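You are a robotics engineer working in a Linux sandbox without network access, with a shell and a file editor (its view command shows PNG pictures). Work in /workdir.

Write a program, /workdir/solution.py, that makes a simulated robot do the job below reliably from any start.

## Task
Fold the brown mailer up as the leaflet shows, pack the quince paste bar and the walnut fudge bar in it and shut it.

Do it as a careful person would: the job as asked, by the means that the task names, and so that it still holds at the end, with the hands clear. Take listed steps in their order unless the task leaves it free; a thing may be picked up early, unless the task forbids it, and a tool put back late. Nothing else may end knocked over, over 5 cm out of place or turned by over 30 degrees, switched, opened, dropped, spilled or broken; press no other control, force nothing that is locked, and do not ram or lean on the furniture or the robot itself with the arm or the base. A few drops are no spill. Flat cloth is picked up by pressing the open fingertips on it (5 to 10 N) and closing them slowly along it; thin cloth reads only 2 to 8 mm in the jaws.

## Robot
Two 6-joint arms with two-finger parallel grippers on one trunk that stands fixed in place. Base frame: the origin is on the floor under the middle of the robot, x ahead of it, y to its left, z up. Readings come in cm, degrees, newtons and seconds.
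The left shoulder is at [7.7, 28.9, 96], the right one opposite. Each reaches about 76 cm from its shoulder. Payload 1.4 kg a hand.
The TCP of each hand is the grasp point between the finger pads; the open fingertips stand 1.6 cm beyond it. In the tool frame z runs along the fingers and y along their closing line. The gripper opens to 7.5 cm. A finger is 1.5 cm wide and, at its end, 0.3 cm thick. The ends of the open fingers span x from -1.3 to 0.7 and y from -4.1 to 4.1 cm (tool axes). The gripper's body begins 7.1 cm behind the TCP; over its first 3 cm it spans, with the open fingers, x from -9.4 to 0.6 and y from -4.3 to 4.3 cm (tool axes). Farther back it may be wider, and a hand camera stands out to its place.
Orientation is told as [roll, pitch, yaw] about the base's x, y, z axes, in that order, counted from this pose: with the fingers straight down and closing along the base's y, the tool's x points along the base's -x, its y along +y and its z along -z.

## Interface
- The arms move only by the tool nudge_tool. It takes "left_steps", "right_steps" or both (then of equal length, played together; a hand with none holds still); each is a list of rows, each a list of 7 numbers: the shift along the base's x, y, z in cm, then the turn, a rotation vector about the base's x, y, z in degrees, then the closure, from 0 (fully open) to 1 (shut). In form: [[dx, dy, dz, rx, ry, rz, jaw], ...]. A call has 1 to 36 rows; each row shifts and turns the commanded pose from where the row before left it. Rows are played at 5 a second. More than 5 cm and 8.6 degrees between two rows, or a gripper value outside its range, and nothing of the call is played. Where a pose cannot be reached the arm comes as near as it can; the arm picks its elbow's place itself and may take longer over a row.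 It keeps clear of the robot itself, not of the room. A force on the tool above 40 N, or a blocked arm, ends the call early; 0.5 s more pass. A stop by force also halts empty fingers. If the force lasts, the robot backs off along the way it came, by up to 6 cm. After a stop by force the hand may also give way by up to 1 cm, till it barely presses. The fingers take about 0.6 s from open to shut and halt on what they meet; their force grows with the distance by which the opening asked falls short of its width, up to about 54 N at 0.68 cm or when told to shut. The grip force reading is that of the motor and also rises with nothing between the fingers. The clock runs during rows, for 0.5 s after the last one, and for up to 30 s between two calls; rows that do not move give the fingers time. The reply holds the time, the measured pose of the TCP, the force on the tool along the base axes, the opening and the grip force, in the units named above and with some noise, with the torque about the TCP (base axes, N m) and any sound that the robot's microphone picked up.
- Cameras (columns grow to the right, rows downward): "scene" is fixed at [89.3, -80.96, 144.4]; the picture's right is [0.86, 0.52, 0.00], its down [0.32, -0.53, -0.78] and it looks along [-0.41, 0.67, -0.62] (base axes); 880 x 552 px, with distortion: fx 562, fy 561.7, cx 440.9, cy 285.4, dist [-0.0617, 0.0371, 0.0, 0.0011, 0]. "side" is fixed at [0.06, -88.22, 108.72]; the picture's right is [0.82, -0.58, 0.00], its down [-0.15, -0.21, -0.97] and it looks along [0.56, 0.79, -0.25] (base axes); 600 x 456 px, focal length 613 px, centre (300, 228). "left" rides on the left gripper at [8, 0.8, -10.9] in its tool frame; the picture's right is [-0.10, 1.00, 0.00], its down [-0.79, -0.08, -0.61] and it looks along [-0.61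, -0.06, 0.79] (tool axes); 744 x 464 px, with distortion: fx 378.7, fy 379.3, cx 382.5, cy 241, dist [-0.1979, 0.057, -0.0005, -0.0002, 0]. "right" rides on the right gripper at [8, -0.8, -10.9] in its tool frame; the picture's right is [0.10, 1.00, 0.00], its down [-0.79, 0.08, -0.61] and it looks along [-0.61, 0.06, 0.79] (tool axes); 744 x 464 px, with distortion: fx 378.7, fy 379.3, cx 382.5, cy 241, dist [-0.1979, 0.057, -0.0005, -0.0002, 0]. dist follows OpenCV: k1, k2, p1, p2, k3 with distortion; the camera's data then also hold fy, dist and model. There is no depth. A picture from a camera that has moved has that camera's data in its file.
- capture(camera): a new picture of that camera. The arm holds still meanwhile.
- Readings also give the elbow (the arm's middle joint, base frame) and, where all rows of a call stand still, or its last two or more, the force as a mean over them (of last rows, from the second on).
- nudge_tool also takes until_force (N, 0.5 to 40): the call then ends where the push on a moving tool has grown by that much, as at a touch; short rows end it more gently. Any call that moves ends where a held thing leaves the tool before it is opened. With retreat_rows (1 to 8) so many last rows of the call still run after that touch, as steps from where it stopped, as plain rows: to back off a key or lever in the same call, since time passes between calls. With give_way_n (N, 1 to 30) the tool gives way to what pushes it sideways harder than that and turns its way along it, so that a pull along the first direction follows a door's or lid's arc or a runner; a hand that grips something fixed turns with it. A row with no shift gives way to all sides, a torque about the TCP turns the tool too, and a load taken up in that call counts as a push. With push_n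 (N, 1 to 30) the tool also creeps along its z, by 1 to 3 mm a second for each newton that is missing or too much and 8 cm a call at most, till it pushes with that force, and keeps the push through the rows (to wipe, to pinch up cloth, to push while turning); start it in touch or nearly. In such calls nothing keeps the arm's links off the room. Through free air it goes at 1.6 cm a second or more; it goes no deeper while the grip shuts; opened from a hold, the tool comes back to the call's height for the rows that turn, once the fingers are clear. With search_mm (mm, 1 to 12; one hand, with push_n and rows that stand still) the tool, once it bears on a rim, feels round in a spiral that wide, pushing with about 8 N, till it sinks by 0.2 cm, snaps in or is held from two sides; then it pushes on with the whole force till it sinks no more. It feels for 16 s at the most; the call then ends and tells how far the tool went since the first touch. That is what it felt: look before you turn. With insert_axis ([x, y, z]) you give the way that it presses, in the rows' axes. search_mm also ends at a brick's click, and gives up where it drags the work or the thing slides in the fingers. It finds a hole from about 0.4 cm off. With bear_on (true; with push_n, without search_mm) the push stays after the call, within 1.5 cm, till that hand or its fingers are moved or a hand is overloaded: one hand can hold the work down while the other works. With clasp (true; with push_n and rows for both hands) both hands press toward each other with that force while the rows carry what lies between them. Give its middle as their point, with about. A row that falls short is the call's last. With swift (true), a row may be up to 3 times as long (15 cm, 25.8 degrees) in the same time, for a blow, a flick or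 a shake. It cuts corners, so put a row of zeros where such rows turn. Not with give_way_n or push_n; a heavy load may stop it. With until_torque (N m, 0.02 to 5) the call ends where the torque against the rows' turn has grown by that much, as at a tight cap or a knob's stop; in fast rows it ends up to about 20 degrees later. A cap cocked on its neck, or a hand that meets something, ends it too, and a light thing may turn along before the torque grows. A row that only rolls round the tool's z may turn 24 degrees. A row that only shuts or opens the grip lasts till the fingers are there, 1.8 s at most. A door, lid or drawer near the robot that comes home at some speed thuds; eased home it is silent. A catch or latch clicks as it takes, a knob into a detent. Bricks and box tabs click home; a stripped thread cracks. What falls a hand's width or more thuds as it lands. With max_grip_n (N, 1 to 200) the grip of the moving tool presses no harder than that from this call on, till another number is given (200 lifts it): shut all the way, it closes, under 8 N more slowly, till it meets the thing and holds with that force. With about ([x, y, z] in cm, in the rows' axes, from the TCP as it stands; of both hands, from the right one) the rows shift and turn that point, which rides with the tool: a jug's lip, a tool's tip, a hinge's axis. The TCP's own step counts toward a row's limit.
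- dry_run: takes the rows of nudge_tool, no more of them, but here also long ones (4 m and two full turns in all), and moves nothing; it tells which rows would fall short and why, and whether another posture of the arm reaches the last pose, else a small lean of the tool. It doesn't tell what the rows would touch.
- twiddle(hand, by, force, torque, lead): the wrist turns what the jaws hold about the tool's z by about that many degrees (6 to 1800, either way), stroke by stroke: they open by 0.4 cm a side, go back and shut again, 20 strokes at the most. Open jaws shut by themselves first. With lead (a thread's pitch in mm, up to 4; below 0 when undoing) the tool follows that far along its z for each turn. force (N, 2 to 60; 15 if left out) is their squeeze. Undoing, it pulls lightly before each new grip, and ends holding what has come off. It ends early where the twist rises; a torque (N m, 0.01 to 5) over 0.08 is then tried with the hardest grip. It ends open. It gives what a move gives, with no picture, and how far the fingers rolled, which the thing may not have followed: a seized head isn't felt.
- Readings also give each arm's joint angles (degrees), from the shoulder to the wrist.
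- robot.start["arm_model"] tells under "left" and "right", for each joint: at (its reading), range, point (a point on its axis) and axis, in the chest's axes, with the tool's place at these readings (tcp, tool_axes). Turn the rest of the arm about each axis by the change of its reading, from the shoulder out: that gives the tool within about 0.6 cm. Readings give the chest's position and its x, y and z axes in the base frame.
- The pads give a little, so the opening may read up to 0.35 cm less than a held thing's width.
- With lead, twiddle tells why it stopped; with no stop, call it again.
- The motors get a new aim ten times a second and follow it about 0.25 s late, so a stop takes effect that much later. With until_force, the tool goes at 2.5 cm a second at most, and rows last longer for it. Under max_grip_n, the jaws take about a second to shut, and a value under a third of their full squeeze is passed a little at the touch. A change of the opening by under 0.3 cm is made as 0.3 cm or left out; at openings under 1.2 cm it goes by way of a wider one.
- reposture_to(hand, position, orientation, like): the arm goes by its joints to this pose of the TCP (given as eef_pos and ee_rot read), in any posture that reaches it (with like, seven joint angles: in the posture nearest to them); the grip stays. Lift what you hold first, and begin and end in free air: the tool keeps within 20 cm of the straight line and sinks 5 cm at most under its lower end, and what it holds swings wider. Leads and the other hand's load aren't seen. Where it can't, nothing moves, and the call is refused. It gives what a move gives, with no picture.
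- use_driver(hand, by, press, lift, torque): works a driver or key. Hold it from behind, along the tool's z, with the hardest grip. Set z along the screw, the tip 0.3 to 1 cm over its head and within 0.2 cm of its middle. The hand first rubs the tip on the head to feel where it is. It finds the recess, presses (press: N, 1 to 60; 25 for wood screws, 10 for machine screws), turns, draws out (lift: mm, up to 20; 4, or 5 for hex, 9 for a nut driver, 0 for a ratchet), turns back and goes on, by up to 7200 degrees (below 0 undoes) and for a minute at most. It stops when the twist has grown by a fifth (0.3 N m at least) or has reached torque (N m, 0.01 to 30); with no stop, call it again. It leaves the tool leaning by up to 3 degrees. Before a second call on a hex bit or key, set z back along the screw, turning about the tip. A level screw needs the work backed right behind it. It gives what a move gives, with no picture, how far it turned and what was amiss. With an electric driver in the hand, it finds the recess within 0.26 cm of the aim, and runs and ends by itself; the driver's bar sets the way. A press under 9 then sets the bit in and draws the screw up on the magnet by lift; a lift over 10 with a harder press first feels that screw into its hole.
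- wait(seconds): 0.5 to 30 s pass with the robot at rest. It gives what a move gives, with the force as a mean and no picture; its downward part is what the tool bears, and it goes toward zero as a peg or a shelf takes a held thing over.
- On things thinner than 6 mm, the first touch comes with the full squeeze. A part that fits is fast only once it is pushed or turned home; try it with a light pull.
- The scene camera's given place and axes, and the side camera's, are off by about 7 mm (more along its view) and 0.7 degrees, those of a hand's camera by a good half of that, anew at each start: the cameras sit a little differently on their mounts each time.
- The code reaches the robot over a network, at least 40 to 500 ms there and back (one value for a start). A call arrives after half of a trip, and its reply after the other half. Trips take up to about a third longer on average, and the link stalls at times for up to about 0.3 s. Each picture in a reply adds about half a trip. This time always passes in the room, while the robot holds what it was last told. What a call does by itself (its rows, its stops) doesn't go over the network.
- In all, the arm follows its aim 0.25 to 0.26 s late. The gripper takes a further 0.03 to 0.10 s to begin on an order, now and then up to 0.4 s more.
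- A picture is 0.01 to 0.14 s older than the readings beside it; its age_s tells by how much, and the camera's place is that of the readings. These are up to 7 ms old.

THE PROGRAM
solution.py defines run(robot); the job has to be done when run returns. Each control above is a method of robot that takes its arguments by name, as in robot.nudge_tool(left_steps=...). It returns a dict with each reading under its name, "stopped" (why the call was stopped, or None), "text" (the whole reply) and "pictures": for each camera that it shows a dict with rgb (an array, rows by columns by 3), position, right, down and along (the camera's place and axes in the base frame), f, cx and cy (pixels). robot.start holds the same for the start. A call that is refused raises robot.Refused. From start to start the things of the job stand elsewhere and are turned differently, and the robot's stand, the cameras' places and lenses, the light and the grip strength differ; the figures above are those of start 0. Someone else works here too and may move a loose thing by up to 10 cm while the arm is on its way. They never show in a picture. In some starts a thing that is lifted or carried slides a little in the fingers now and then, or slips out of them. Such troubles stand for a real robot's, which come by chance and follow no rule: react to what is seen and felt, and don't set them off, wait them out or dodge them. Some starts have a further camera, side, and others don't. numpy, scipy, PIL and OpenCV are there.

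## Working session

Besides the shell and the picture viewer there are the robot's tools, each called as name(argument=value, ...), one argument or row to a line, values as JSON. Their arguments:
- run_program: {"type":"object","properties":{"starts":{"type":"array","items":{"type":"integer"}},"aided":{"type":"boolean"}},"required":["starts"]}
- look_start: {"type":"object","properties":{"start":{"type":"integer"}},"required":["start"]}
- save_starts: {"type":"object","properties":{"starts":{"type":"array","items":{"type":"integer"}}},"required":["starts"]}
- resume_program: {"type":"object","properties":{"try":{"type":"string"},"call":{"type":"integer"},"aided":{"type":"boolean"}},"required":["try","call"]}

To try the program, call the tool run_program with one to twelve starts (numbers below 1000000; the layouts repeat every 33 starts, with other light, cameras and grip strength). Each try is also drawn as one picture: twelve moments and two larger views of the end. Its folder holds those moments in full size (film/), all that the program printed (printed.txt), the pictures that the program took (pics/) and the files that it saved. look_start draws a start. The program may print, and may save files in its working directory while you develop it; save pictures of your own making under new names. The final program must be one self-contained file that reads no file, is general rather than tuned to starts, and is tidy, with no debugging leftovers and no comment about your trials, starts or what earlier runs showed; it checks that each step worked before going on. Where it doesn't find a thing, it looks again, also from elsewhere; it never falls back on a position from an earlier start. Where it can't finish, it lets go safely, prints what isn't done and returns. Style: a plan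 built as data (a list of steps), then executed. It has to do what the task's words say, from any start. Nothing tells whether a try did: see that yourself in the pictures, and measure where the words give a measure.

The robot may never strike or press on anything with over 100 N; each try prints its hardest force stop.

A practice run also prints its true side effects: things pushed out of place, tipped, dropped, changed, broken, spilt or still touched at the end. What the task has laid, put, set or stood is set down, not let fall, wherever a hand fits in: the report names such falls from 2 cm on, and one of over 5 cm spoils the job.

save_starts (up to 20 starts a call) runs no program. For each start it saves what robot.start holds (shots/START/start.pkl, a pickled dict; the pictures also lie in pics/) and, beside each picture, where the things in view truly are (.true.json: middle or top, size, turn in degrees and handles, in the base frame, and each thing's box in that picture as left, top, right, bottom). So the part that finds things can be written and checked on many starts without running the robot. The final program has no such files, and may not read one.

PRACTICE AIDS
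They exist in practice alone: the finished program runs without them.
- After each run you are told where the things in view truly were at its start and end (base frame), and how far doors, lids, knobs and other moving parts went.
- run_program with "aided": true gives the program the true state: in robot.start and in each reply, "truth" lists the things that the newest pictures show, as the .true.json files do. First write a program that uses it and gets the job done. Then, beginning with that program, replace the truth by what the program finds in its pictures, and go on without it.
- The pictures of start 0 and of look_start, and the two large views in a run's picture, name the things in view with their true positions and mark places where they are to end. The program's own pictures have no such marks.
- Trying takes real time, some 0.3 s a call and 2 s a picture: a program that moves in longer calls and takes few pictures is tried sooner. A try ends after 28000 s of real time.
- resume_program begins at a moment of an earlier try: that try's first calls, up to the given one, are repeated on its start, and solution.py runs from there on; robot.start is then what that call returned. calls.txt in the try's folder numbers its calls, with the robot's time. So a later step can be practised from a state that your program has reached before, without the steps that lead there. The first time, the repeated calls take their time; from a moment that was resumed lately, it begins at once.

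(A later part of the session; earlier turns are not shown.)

```bash
cd /workdir; cat src/40_sight.py
```

```text
# ---------------------------------------------------------------- seeing

# How a colour differs from the table's: the rise of its warmth, and the rise and fall of its greenness.
COLOURS = {"brown": ((0, 0.4), (-0.15, -0.09, 0.09, 0.15)),
           "red": ((0.3, 0.6), (-3, -2, -0.3, -0.2)),
           "yellow": ((0.3, 0.55), (0.07, 0.12, 2, 3))}


class Picture:
    """A picture with its camera's lens and place, what the arms hide in it, and its colours."""

    def __init__(self, camera, shot, belief):
        self.camera = camera
        self.reading = pose(shot["position"], squared(np.stack([shot["right"], shot["down"], shot["along"]], 1)))
        if camera in HANDS:
            self.arm = copy(belief.arms[camera])
            self.reading = self.arm.flex @ self.reading
        self.focal = vec(shot["f"], shot.get("fy", shot["f"]))
        self.centre = vec(shot["cx"], shot["cy"])
        self.dist = np.asarray(shot.get("dist", np.zeros(5)), float)
        self.smooth = cv2.GaussianBlur(shot["rgb"].astype(np.float32), (0, 0), 0.8)
        self.place = belief.camera_place(self, belief.state)
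        self.hidden = self.covered([part for arm in belief.arms.values() for part in arm.parts(arm.name != camera)], 13)
        colour, brightness = self.table_colour()
        red, green, blue = np.moveaxis(np.log(self.smooth / colour + 0.02), -1, 0)
        self.warmth, self.greenness = red - blue, green - (red + blue) / 2
        # Deep shadows are lit by the card beside them and take on its colour.
        dark = cv2.dilate((self.smooth.mean(2) < brightness / 4).astype(np.uint8), np.ones((3, 3), np.uint8))
        self.card = np.where(dark, np.nan, self.likeness("brown"))
        self.shade = np.where(self.hidden, np.nan, np.log(self.smooth.sum(2) + 30))

    def project(self, points, place=None):
        place = self.place if place is None else place
        seen = (points - place[:3, 3]) @ place[:3, :3]
        flat = np.clip(seen[..., :2] / np.maximum(seen[..., 2:], 0.5), -3, 3)
        x, y = flat[..., 0], flat[..., 1]
        k1, k2, p1, p2 = self.dist[:4]
        r2 = np.minimum(x * x + y * y, 3)
        radial = 1 + k1 * r2 + k2 * r2 * r2
        return np.stack([x * radial + 2 * p1 * x * y + p2 * (r2 + 2 * x * x),
                         y * radial + p1 * (r2 + 2 * y * y) + 2 * p2 * x * y], -1) * self.focal + self.centre

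    def covered(self, solids, margin=1):
        """The pixels behind convex solids, each given by points on it."""
        mask = np.zeros(self.smooth.shape[:2], np.uint8)
        for points in solids:
            points = points[(points - self.place[:3, 3]) @ self.place[:3, 2] > 2]
            if len(points) > 2:
                fill(mask, cv2.convexHull(self.project(points).astype(np.float32)))
        return cv2.dilate(mask, np.ones((margin, margin), np.uint8))

    def outline(self, poses):
        """The pixels behind the mailer."""
        mask = np.zeros(self.smooth.shape[:2], np.uint8)
        for name, face in product(PANELS, (-1, 1)):
            fill(mask, self.project(carry(poses[name], PANELS[name].rim + UP * face * BOARD / 2)))
        return mask

    def table_colour(self):
        pixels = self.project(np.mgrid[22:66:1.5, -55:55:1.5, TABLE:TABLE + 1].reshape(3, -1).T)
        pixels = pixels[sample(self.hidden, pixels, 1) == 0].astype(int)
        colours = self.smooth[pixels[:, 1], pixels[:, 0]] + 1
        warmth = np.log(colours[:, 0] / colours[:, 2])
        plain = (abs(warmth) < 0.33) & (colours.mean(1) > 50) & (colours.max(1) < 250)
        if plain.sum() < 10:
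            return vec(150, 150, 150), 0
        grey = colours[plain & (warmth < np.percentile(warmth[plain], 20) + 0.1)]
        return np.median(grey / grey.mean(1, keepdims=True), 0) * 150, np.median(grey)

    def likeness(self, colour):
        """How much each pixel has this colour, from 0 to 1; not a number where the arms hide it."""
        warm, green = COLOURS[colour]
        like = np.interp(self.warmth, warm, (0, 1)) * np.interp(self.greenness, green, (0, 1, 1, 0))
        return np.where(self.hidden, np.nan, like).astype(np.float32)


def sample(image, pixels, outside=0.0, order=1):
    return map_coordinates(image, [pixels[..., 1], pixels[..., 0]], order=order, cval=outside, output=np.float32)


def search(views, middle, span, steps, rounds):
    """The place (x, y, yaw) at which a thing best matches its colour, and how well, from 0 to 1.

    Each view is a picture, its likeness to the colour, points that should have the colour and points that should not.
    """
    def match(places):
        total, seen = np.zeros((2, len(places))), np.zeros((2, len(places)))
        spin, shift = np.exp(1j * np.radians(places[:, 2:])), places[:, :1] + 1j * places[:, 1:2]
        for picture, like, *groups in views:
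            for i, points in enumerate(groups):
                flat = (points[:, 0] + 1j * points[:, 1]) * spin + shift
                world = np.stack([flat.real, flat.imag, np.broadcast_to(TABLE + points[:, 2], flat.shape)], -1)
                values = sample(like, picture.project(world), np.nan, 0)
                total[i] += np.nansum(values - 0.5, 1) / len(points)
                seen[i] += np.isfinite(values).mean(1)
        return total[0] / (seen[0] + 0.15) - total[1] / (seen[1] + 0.15)

    def grid(span, steps):
        return np.array(list(product(*[step * np.arange(-(half // step), half // step + 1)
                                       for half, step in zip(span, steps)])))

    places, steps = middle + grid(span, steps), vec(*steps)
    for _ in range(rounds):
        scores = np.concatenate([match(part) for part in np.array_split(places, 1 + len(places) // 2000)])
        order, steps = np.argsort(-scores), steps / 2
        best = places[order[0]], scores[order[0]]
        places = np.unique((places[order[:12], None] + grid(steps * 1.01, steps)).reshape(-1, 3), axis=0)
    return best


class Belief:
    """What is known, and how well, of the arms' flaws, the scene camera, the mailer's place and its creases."""
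    FLAWS = {"left": slice(0, 18), "right": slice(18, 36)}
    SCENE, PLACE, ANGLES = slice(36, 42), slice(42, 45), slice(45, 61)
    JITTER = {"left": slice(61, 67), "right": slice(67, 73), "scene": slice(73, 79)}

    def __init__(self, arms):
        self.arms = arms
        spread = np.r_[FLAW_SPREAD, FLAW_SPREAD, [0.8] * 6, [2, 2, 3], [0.2] * len(CREASES), [0.1] * 18]
        self.state, self.doubt = np.zeros(len(spread)), np.diag(spread ** 2)
        self.jitter = 1.0
        self.loose = []             # the creases that may have moved unnoticed

    @property
    def place(self):
        return self.state[self.PLACE]

    def index(self, crease):
        return self.ANGLES.start + CREASES.index(crease)

    def angle(self, crease):
        return self.state[self.index(crease)]

    def spread(self, crease):
        return self.doubt[self.index(crease), self.index(crease)] ** 0.5

    def poses(self, state=None):
        state = self.state if state is None else state
        return panel_poses(state[self.PLACE], state[self.ANGLES])

    def reset(self, where, values, spread):
        """Forget some of the state and put a guess in its stead."""
        self.state[where] = values
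        self.doubt[where, :] = self.doubt[:, where] = 0
        index = np.arange(len(self.state))[where]
        self.doubt[index, index] = np.square(spread)

    def guess(self, crease, angle, spread):
        self.reset(self.index(crease), angle, spread)

    def fix(self, crease, angle):
        self.guess(crease, angle, 0.3)
        self.loose = [name for name in self.loose if name != crease]

    def loosen(self, shift, yaw):
        """Allow for the mailer's having moved, and its bent creases."""
        self.doubt[self.PLACE, self.PLACE] += np.diag(vec(shift, shift, yaw) ** 2)
        for crease in self.loose:
            self.doubt[self.index(crease), self.index(crease)] += 2 * (abs(self.angle(crease)) > 5)

    def settle(self):
        """Stop learning the errors of the arms and cameras, which the flat blank shows best."""
        self.reset(slice(0, 42), self.state[:42].copy(), 0.001)
        self.jitter, self.loose = 2.0, [crease for crease in CREASES if "top" not in crease]

    def camera_place(self, picture, state):
        jitter = shifted(state[self.JITTER[picture.camera]])
        if picture.camera not in HANDS:
            return picture.reading @ shifted(state[self.SCENE]) @ jitter
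        flaws = state[self.FLAWS[picture.camera]]
        return picture.arm.correction(picture.arm.joints, flaws) @ picture.reading @ shifted(flaws[12:]) @ jitter

    def camera_slope(self, picture, state):
        """How the camera shifts and turns with each number of the state."""
        slope, numbers = np.zeros((6, len(state))), np.arange(len(state))
        here = self.camera_place(picture, state)
        for i in np.r_[numbers[self.FLAWS.get(picture.camera, self.SCENE)], numbers[self.JITTER[picture.camera]]]:
            there = self.camera_place(picture, state + 0.1 * (numbers == i))
            slope[:, i] = 10 * np.r_[there[:3, 3] - here[:3, 3], np.radians(turn_between(here[:3, :3], there[:3, :3]))]
        return slope

    def find(self, pictures, span, steps):
        """Search around the believed place for the mailer as it is now folded."""
        poses, views = self.poses(), []
        to_floor = np.linalg.inv(poses["floor"])
        inner, outer = (np.vstack([carry(poses[name], (panel.rim + np.cross(panel.along, UP) * gap)[1::4])
                                   for name, panel in PANELS.items() if panel.reach > 2]) for gap in (-1.3, 1.6))
        flat = abs(self.state[self.ANGLES]).max() < 10
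        for picture in pictures:
            free = np.array([not is_card(point) for point in carry(to_floor, outer)]) if flat \
                else sample(picture.outline(poses), picture.project(outer)) == 0
            views.append((picture, picture.card, carry(to_floor, inner[::2]), carry(to_floor, outer[free])))
        self.reset(self.PLACE, search(views, self.place, span, steps, 4)[0], (1, 1, 3))

    def edge_slopes(self, picture, camera_slope, poses, points, owners, normals):
        """By how many pixels each edge point moves outward with each number of the state."""
        pixels = picture.project(points)
        pull = np.stack([((picture.project(points + 0.01 * axis) - pixels) * normals).sum(1) * 100
                         for axis in np.eye(3)], 1)
        slopes = -np.c_[pull, np.cross(points - picture.place[:3, 3], pull)] @ camera_slope
        slopes[:, self.PLACE] = np.c_[pull[:, :2], np.radians(np.cross(points - poses["floor"][:3, 3], pull)[:, 2])]
        for name in set(owners):
            own = owners == name
            for crease in hangs_on(name):
                pivot, axis = carry(poses[crease], PANELS[crease].pivot), poses[crease][:3, :3] @ PANELS[crease].axis
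                slopes[own, self.index(crease)] = np.radians(np.cross(points[own] - pivot, pull[own]) @ axis)
        return slopes

    def fit(self, pictures):
        """Fit the state to the mailer's outline. Gives it with its doubt, and how many edge points are seen and met."""
        for camera, where in self.JITTER.items():
            self.reset(where, 0, self.jitter * (0.2 if camera == "scene" else 1) * np.repeat((0.07, 0.12), 3))
        state, sure = self.state.copy(), np.linalg.inv(self.doubt)
        views = [(picture, self.camera_slope(picture, state)) for picture in pictures]
        for reach in (48, 32, 20, 12, 8, 5, 4, 3):
            poses, edges = self.poses(state), []
            for picture, camera_slope in views:
                picture.place = self.camera_place(picture, state)
                points, owners, pixels, normals = silhouette(picture, poses)
                slopes = self.edge_slopes(picture, camera_slope, poses, points, owners, normals)
                leeway = np.minimum(reach, 3 + 3 * np.sqrt(((slopes @ self.doubt) * slopes).sum(1)))
                edges.append((slopes, *find_edges(picture.card, pixels, normals, leeway)))
            slopes, offsets, clear, found = map(np.concatenate, zip(*edges))
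            start = state.copy()
            for softness in np.geomspace(max(1, reach / 2), max(0.8, reach / 10), 6):
                misses = offsets - slopes @ (state - start)
                weights = found / (1 + (misses / softness) ** 2) / max(2, reach / 4) ** 2
                evidence = (slopes.T * weights) @ slopes
                state = start + np.linalg.solve(sure + evidence,
                                                slopes.T @ (weights * offsets) + sure @ (self.state - start))
        return state, np.linalg.inv(sure + evidence), clear.sum(), (found & (abs(misses) < 2)).sum()

    def scanned(self, pictures, state):
        """A copy of this belief, with each crease tried at all its angles and set where its edges are clearly seen."""
        trial, state, angles = copy(self), state.copy(), np.arange(-48, 150, 2.0)
        trial.state, trial.doubt = self.state.copy(), self.doubt.copy()
        for crease in self.loose:
            poses, index = self.poses(state), self.index(crease)
            scores = sum(edge_scores(picture, poses, crease, angles - state[index]) for picture in pictures)
            surprise = (angles - self.angle(crease)) / max(2, self.spread(crease))
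            best = np.argmax(scores - np.minimum(surprise ** 2 / 2, 14))
            if scores[best] > 4 and (self.spread(crease) > 2.5 or abs(surprise[best]) > 4):
                trial.guess(crease, angles[best], 2.5)
                state[index] = angles[best]
        return trial

    def learn(self, pictures):
        """Take up what the pictures show, if the mailer's outline is met in them."""
        state, doubt, seen, met = self.fit(pictures)
        if self.loose and met > 0.3 * seen:
            state, doubt, seen, met = self.scanned(pictures, state).fit(pictures)
        if met < max(50, 0.52 * seen):
            return False
        self.accept(state, doubt)
        return True

    def accept(self, state, doubt):
        self.state, self.doubt = state, (doubt + doubt.T) / 2
        for name, arm in self.arms.items():
            arm.flaws = state[self.FLAWS[name]].copy()

    def see_fingertips(self, picture):
        """Learn how a hand's camera sits on its mount from where it shows the two fingertips."""
        mount = np.arange(len(self.state))[self.FLAWS[picture.camera]][12:]
        for side in (-1, 1):
            corner = carry(picture.arm.reading, (0.62, side * (picture.arm.opening / 2 + 0.1), 1.58))
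            expected = picture.project(corner, picture.reading @ shifted(self.state[mount]))
            seen = find_fingertip(picture, expected)
            if seen is None:
                continue
            slopes = np.zeros((2, len(self.state)))
            for i, change in zip(mount, 0.1 * np.eye(6)):
                moved = picture.project(corner, picture.reading @ shifted(self.state[mount] + change))
                slopes[:, i] = 10 * (moved - expected)
            doubt = slopes @ self.doubt @ slopes.T + 2.5 ** 2 * np.eye(2)
            if (seen - expected) @ np.linalg.solve(doubt, seen - expected) < 12:
                gain = self.doubt @ slopes.T @ np.linalg.inv(doubt)
                self.accept(self.state + gain @ (seen - expected), self.doubt - gain @ slopes @ self.doubt)


def silhouette(picture, poses):
    """The mailer's edges that stand against the background: points, panels, pixels and outward normals."""
    points, owners, alongs, outs = [], [], [], []
    for (name, panel), face in product(PANELS.items(), (-1, 1)):
        axes, rim = poses[name][:3, :3], carry(poses[name], panel.rim + UP * face * BOARD / 2)
        out, sight = np.cross(panel.along, UP) @ axes.T, rim - picture.place[:3, 3]
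        keep = ((sight * out).sum(1) * (sight @ axes[:, 2] * face) < 0) & (sight @ picture.place[:3, 2] > 3)
        points.append(rim[keep])
        owners += [name] * keep.sum()
        alongs.append(panel.along[keep] @ axes.T)
        outs.append(out[keep] + axes[:, 2] * face)
    points, alongs, outs = np.vstack(points), np.vstack(alongs), np.vstack(outs)
    pixels = picture.project(points)
    normals = unit(picture.project(points + 0.05 * alongs) - pixels) @ [[0, 1], [-1, 0]]
    normals *= np.sign(((picture.project(points + 0.05 * outs) - pixels) * normals).sum(1, keepdims=True))
    free = sample(picture.outline(poses), pixels[:, None] + normals[:, None] * [[2.5], [4.5]], 1).max(1) < 0.5
    return points[free], np.array(owners)[free], pixels[free], normals[free]


def edge_scores(picture, poses, crease, turns):
    """For each further turn of a crease, how well the edges that it carries are seen, against card or background."""
    moving = [name for name in PANELS if crease in hangs_on(name)]
    pivot, axis = carry(poses[crease], PANELS[crease].pivot), poses[crease][:3, :3] @ PANELS[crease].axis
    spins = np.array([turn(axis * angle) for angle in turns])
    rims = np.concatenate([carry(poses[name], (panel.rim + np.array([0, 0.9, 0])[:, None, None] * panel.along
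                                               - np.array([0, 0, 0.8])[:, None, None] * np.cross(panel.along, UP))[:, ::2])
                           for name, panel in PANELS.items() if name in moving], 1)
    points, ahead, within = (rims[:, None] - pivot) @ spins.swapaxes(1, 2) + pivot
    eye, hidden = picture.place[:3, 3], False
    for name, panel in PANELS.items():
        eyes, seen = (((eye - pivot) @ spins + pivot)[:, None], rims[0]) if name in moving else (eye, points)
        hidden = hidden | panel.hides(carry(np.linalg.inv(poses[name]), eyes), carry(np.linalg.inv(poses[name]), seen))
    pixels = picture.project(points)
    along = picture.project(ahead) - pixels
    across = pixels + np.arange(-3, 4)[:, None, None, None] * (unit(along) @ [[0, 1], [-1, 0]])
    shade, card = sample(picture.shade, across, np.nan), sample(picture.card, across, np.nan)
    step = np.maximum(abs(shade[2:] - shade[:-2]) / 0.15 * np.minimum(1, 1.5 * card.max(0)), abs(card[2:] - card[:-2]) / 0.35)
    edge = (np.minimum(step, 1) * vec(0.6, 0.9, 1, 0.9, 0.6)[:, None, None]).max(0)
    bare = sample(picture.card, picture.project(within), np.nan) < 0.25
    scores = np.nansum((edge - 0.35 - 0.5 * bare) * np.minimum(1, np.linalg.norm(along, axis=-1) / 6) * ~hidden, 1)
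    return np.where(points[..., 2].min(1) > TABLE - 0.8, scores, -np.inf)


def find_edges(card, pixels, normals, leeway):
    """Along each normal, the offset of the likeliest step from card to background; whether in view; whether found."""
    reach = int(leeway.max(initial=1)) + 5
    steps = np.arange(-reach, reach + 1)
    line = sample(card, pixels[:, None] + steps[:, None] * normals[:, None], np.nan)
    drop = (line[:, :-6] + line[:, 1:-5] + line[:, 2:-4] - line[:, 4:-2] - line[:, 5:-1] - line[:, 6:]) / 3
    steps, rows = steps[3:-3], np.arange(len(pixels))
    clear = np.isfinite(drop[:, reach - 3])
    drop = np.nan_to_num(drop)
    best = np.argmax(drop * np.clip(1 - 0.4 * (steps / leeway[:, None]) ** 2, 0, 1), 1).clip(1, len(steps) - 2)
    before, peak, after = drop[rows, best - 1], drop[rows, best], drop[rows, best + 1]
    offsets = steps[best] + np.clip(0.5 * (before - after) / np.minimum(before - 2 * peak + after, -1e-3), -1, 1)
    return offsets, clear, (peak > 0.35) & (abs(offsets) <= leeway)


def find_fingertip(picture, expected):
    """The top of the dark finger near a pixel, or None."""
    x, y = (expected - 25).astype(int)
    patch = picture.smooth[y:y + 60, x:x + 51].max(2)
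    dark, behind = np.percentile(patch[50:], 15), np.percentile(patch[:8], 20)
    _, labels = cv2.connectedComponents((patch < (dark + behind) / 2).astype(np.uint8))
    rows, columns = np.nonzero(labels == np.bincount(labels[-1][labels[-1] > 0], minlength=2).argmax())
    if behind < dark + 35 or not len(rows) or rows.min() == 0 or np.ptp(columns[rows <= rows.min() + 3]) > 12:
        return None
    return vec(x + columns[rows <= rows.min() + 2].mean(), y + rows.min() - 0.5)
```

```bash
cd /workdir; cat src/50_body.py src/55_looking.py
```

```text
# ---------------------------------------------------------------- moving

class Body:
    """The robot with what it believes: moves the hands to true poses and takes pictures."""

    def __init__(self, robot):
        self.robot = robot
        self.arms = {name: Arm(name, robot.start) for name in HANDS}
        self.belief = Belief(self.arms)
        self.sounds, self.pictures = [], []
        self.depth = None               # how far from the robot the blank is to be folded
        self.bars = {}                  # each bar's place as last seen
        self.done = set()               # what was heard or felt to be done

    def read(self, reply):
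        for arm in self.arms.values():
            arm.read(reply)
        self.sounds.append(reply.get("heard", ""))

    def heard(self, sound):
        return sound in "".join(self.sounds)

    def wait(self, seconds):
        self.read(self.robot.wait(seconds=seconds))

    def picture(self, camera):
        reply = self.robot.capture(camera=camera)
        self.sounds.append(reply.get("heard", ""))
        return Picture(camera, reply["pictures"][camera], self.belief)

    def look(self, *cameras, shift=0.6, yaw=2.0):
        """Fit the belief to new pictures, searching around if the mailer is not where it was. Gives how far it moved."""
        belief, before = self.belief, self.belief.place.copy()
        self.pictures = [self.picture(camera) for camera in ("scene",) + (cameras or HANDS)]
        belief.loosen(shift, yaw)
        if not belief.learn(self.pictures):
            belief.find(self.pictures, (14, 14, 45), (2, 2, 9))
            if not belief.learn(self.pictures):
                belief.reset(Belief.PLACE, before, (2, 2, 5))
                raise Trouble("the mailer is not to be seen")
        return np.linalg.norm((belief.place - before) * (1, 1, 0.2))

    def regain(self):
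        """A stop or a row that falls short shifts the robot's command: set it anew. The hands must be in free air."""
        for arm in self.arms.values():
            if np.linalg.norm(arm.tip(arm.aim.at) - arm.aim.point) > 0.6:
                tilt = Rotation.from_matrix(arm.command[:3, :3] @ FINGERS_DOWN).as_euler("xyz", degrees=True)
                self.read(self.robot.reposture_to(hand=arm.name, position=arm.command[:3, 3].tolist(),
                                                  orientation=tilt.tolist(), like=np.insert(arm.asked, 2, 0).tolist()))

    def reaches(self, routes, margin=2):
        for hand, route in routes.items():
            arm = self.arms[hand]
            joints = arm.posture(route[0])[0]
            for aim in route:
                joints, miss = arm.solve(aim.pose(), joints)
                ahead, _, height = carry(aim.pose(), CAMERA)
                cramped = ahead < np.interp(height, (85, 90), (20, 17))     # the camera would meet the trunk
                if miss > 0.1 or abs(joints - arm.limits).min() < margin or cramped:
                    return False
        return True

    def travel(self, aims, pace=3.5, rest=0):
        """Go through free air, turning the tools the way round that their wrists allow; straight, where that can be."""
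        def route(arm, aim, straight):
            last, vias = arm.posture(aim)[0], []
            for share in np.linspace(0, 1, 5 if straight else 9)[1:-1]:
                joints = arm.goal + (last - arm.goal) * share
                tool = arm.foot(arm.flaws) @ arm.chain(joints + arm.flaws[:6])[0]
                via = replace(arm.aim.toward(aim, share), axes=tool[:3, :3])
                joints, miss = arm.solve(via.pose(), joints)
                if not straight or miss > 0.1 or abs(joints - arm.limits).min() < 6:
                    via = replace(via, point=carry(tool, via.at))
                vias.append(via)
            return vias + [aim]

        try:
            self.move({hand: route(self.arms[hand], aim, True) for hand, aim in aims.items()}, pace, rest)
        except OutOfReach:
            self.move({hand: route(self.arms[hand], aim, False) for hand, aim in aims.items()}, pace, rest)

    def move(self, routes, pace=2.0, rest=0, **options):
        """Take hands through their aims in step with each other, by `pace` cm a row, and slow down at the end."""
        routes = {hand: [route] if isinstance(route, Aim) else route for hand, route in routes.items()}
        arms = [self.arms[hand] for hand in routes]
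        saved = [(arm.aim, arm.goal, arm.lead) for arm in arms]
        commands, legs = [], list(zip(*routes.values()))
        try:
            for number, leg in enumerate(legs, 1):
                count = max(rows_between(arm.aim, aim, pace) for arm, aim in zip(arms, leg))
                shares = np.arange(1, count + 1) / count
                for share in np.r_[shares[:-1], 1 - 0.25 / count, 1] if number == len(legs) else shares:
                    aims = [arm.aim.toward(aim, share) for arm, aim in zip(arms, leg)]
                    commands.append([(arm.command_for(aim), aim.jaw) for arm, aim in zip(arms, aims)])
                for arm, aim in zip(arms, leg):
                    arm.aim = aim
        except OutOfReach:
            for arm, state in zip(arms, saved):
                arm.aim, arm.goal, arm.lead = state
            raise
        self.play(arms, commands + commands[-1:] * rest, **options)

    def set_jaws(self, hand, opening):
        """Ask for an opening in one step: on something thin, how far it falls short of its width sets the squeeze."""
        arm = self.arms[hand]
        arm.aim = replace(arm.aim, jaw=1 - opening / FULL_OPENING)
        self.play([arm], [[(arm.asked, arm.aim.jaw)]] * 4, max_grip_n=200)

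    def play(self, arms, commands, **options):
        """Send the hands' commands as rows, in as few calls as they fit in."""
        rows, states = {f"{arm.name}_steps": [] for arm in arms}, []
        for command in commands:
            goals = [arm.chain(joints)[0] for arm, (joints, _) in zip(arms, command)]
            steps = [np.r_[goal[:3, 3] - arm.command[:3, 3], turn_between(arm.command[:3, :3], goal[:3, :3])]
                     for arm, goal in zip(arms, goals)]
            parts = 1 + int(max(max(np.linalg.norm(step[:3]) / 4.9, np.linalg.norm(step[3:]) / 8.4) for step in steps))
            for arm, step, goal, (joints, jaw) in zip(arms, steps, goals, command):
                arm.command, arm.asked, arm.jaw = goal, joints, float(np.clip(jaw, 0, 1))
                rows[f"{arm.name}_steps"] += [[*(step / parts).tolist(), arm.jaw]] * parts
            states += [[(arm.command, arm.asked) for arm in arms]] * parts
        played, missed = 0, 0
        while played < len(states):
            reply = self.robot.nudge_tool(**{key: own[played:played + 36] for key, own in rows.items()}, **options)
            short = next((reply[key] for key in reply if "out of reach" in key), "")
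            last_row = re.search(r"row (\d+).*short by ([\d.]+)", short)
            played += int(last_row[1]) if last_row else 36
            missed += float(last_row[2]) if last_row else 0
            if reply["stopped"] or missed > 1.5:
                self.take_stop(arms, reply, last_row and states[played - 1])
                if "held thing left" in str(reply["stopped"]):
                    return
                raise Trouble(f"the move was cut short ({reply['stopped'] or short})")
            self.read(reply)

    def take_stop(self, arms, reply, last_row):
        """A row that falls short stays the command; after any other stop, the command is where the hands are."""
        for i, arm in enumerate(arms):
            arm.asked = last_row[i][1] if last_row else np.array(reply[f"{arm.name}_joint angles"])[JOINTS]
        self.read(reply)
        for i, arm in enumerate(arms):
            arm.command = last_row[i][0] if last_row else arm.reading
            arm.aim_here()

    def trace(self, routes, pace=0.5, rest=0, leeway=4.0, most=(4, 4, 2.5)):
        """Push hands from aim to aim, and after each aim make up for what they fell short of it, up to `most`."""
        leads = {hand: np.zeros(3) for hand in routes}
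        for aims in zip(*routes.values()):
            self.move({hand: aim.moved(leads[hand], aim.force) for hand, aim in zip(routes, aims)}, pace, rest)
            for hand, aim in zip(routes, aims):
                miss = aim.point - self.arms[hand].tip(aim.at)
                if np.linalg.norm(miss) > leeway:
                    raise Trouble(f"the {hand} hand has strayed from its way")
                leads[hand] = np.clip(leads[hand] + 0.8 * miss, -vec(*most), most)

    def at(self, u, v, z):
        """A point given in the mailer's axes."""
        return carry(self.belief.poses()["floor"], (u, v, z))

    def way(self, u, v, z):
        """A direction given in the mailer's axes."""
        return turn(UP * self.belief.place[2]) @ vec(u, v, z)

    def panel(self, name, angles=()):
        """A panel's pose, with some creases at other angles than they are believed to be."""
        return panel_poses(self.belief.place, [dict(angles).get(c, self.belief.angle(c)) for c in CREASES])[name]

    def local(self, point):
        return carry(np.linalg.inv(self.belief.poses()["floor"]), point)


def rows_between(first, second, pace):
    distance = np.linalg.norm(carry(first.pose(), second.at) - second.point)
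    twist = np.linalg.norm(turn_between(first.axes, second.axes))
    return int(np.ceil(max(distance / pace, twist / 7, np.linalg.norm(second.force - first.force) / 4,
                           abs(second.jaw - first.jaw) * 3, 0.1)))


def leaning(lean, toward, camera):
    """A tool that leans from upright toward one level direction, with its camera toward another."""
    upright = np.stack([unit(camera), np.cross(-UP, unit(camera)), -UP], 1)
    return turn(np.cross(UP, unit(toward)) * lean) @ upright


def bearing(degrees):
    return vec(cos(degrees), sin(degrees), 0)


def pad(axes, toward, opening=FULL_OPENING):
    """The inner corner of the fingertip that lies toward a direction, in the tool's axes."""
    return TIP + (0, np.sign(axes[:, 1] @ toward) * opening / 2, 0)


def level(vector):
    return vector * (1, 1, 0)


def withdrawn(aim, distance):
    return aim.moved(-distance * aim.axes[:, 2])


def viewpoint(target, direction, distance, rise):
    """The aim at which a hand's camera sees a target, clear of the open fingers, from this direction and rise."""
    tool = leaning(70 - rise, direction, direction)
    return Aim(target + distance * (cos(rise) * direction + sin(rise) * UP) + tool @ (TIP - CAMERA), tool, 0)


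# ---------------------------------------------------------------- looking round

VIEWS = ((115, 45, 42), (135, 44, 52), (85, 38, 50))        # bearing, distance and rise of the hands' cameras


def watching(body, hand, side, distance, rise):
    """The aim from which a hand's camera overlooks the mailer."""
    middle, way = np.clip(body.at(0, 0, 3), (40, -10, 0), (47, 10, 100)), bearing(-SIDE[hand] * side)
    return viewpoint(middle + 4 * way, way, distance, rise)


def stand_back(body):
    """Take both hands clear of the mailer and look at it, from one side after another till it is seen."""
    for view in VIEWS:
        with suppress(Trouble):
            body.travel({hand: watching(body, hand, *view) for hand in HANDS}, rest=1)
            body.regain()
            return body.look()
    raise Trouble("the mailer is not to be seen")


def survey(body):
    """Find the flat blank on the table, and from close views of it learn the errors of the arms and cameras."""
    belief = body.belief
    for side, distance, rise in VIEWS:
        body.travel({hand: viewpoint(vec(44, 0, TABLE), bearing(-SIDE[hand] * side), distance + 7, rise)
                     for hand in HANDS}, rest=1)
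        pictures = [body.picture(camera) for camera in ("scene",) + HANDS]
        belief.reset(Belief.PLACE, (43, 0, 0), 1)
        belief.find(pictures, (21, 30, 180), (3, 3, 10))
        if belief.learn(pictures):
            break
    else:
        raise Trouble("the mailer is not to be seen")
    body.depth = np.clip(belief.place[0] - 3, 38, 43)
    middle = np.clip(body.at(0, 6, 0), (38, -4, 0), (46, 4, 100))
    for x, y, z, lean, toward, camera in ((-4, 15, 14, 5, 0, 180), (-2, 12, 10, 40, 90, 180), (2, 14, 9, 30, 160, 200),
                                          (0, 16, 15, 15, 90, 100), (-3, 13, 9, 35, 100, 110)):
        body.travel({hand: Aim(middle + (x, -s * y, z), leaning(lean, bearing(-s * toward), bearing(-s * camera)), 0)
                     for hand, s in SIDE.items()}, rest=2)
        pictures = [body.picture(hand) for hand in HANDS]
        for picture in pictures:
            belief.see_fingertips(picture)
        if not belief.learn(pictures):
            body.look()
    body.done.add("survey")
```

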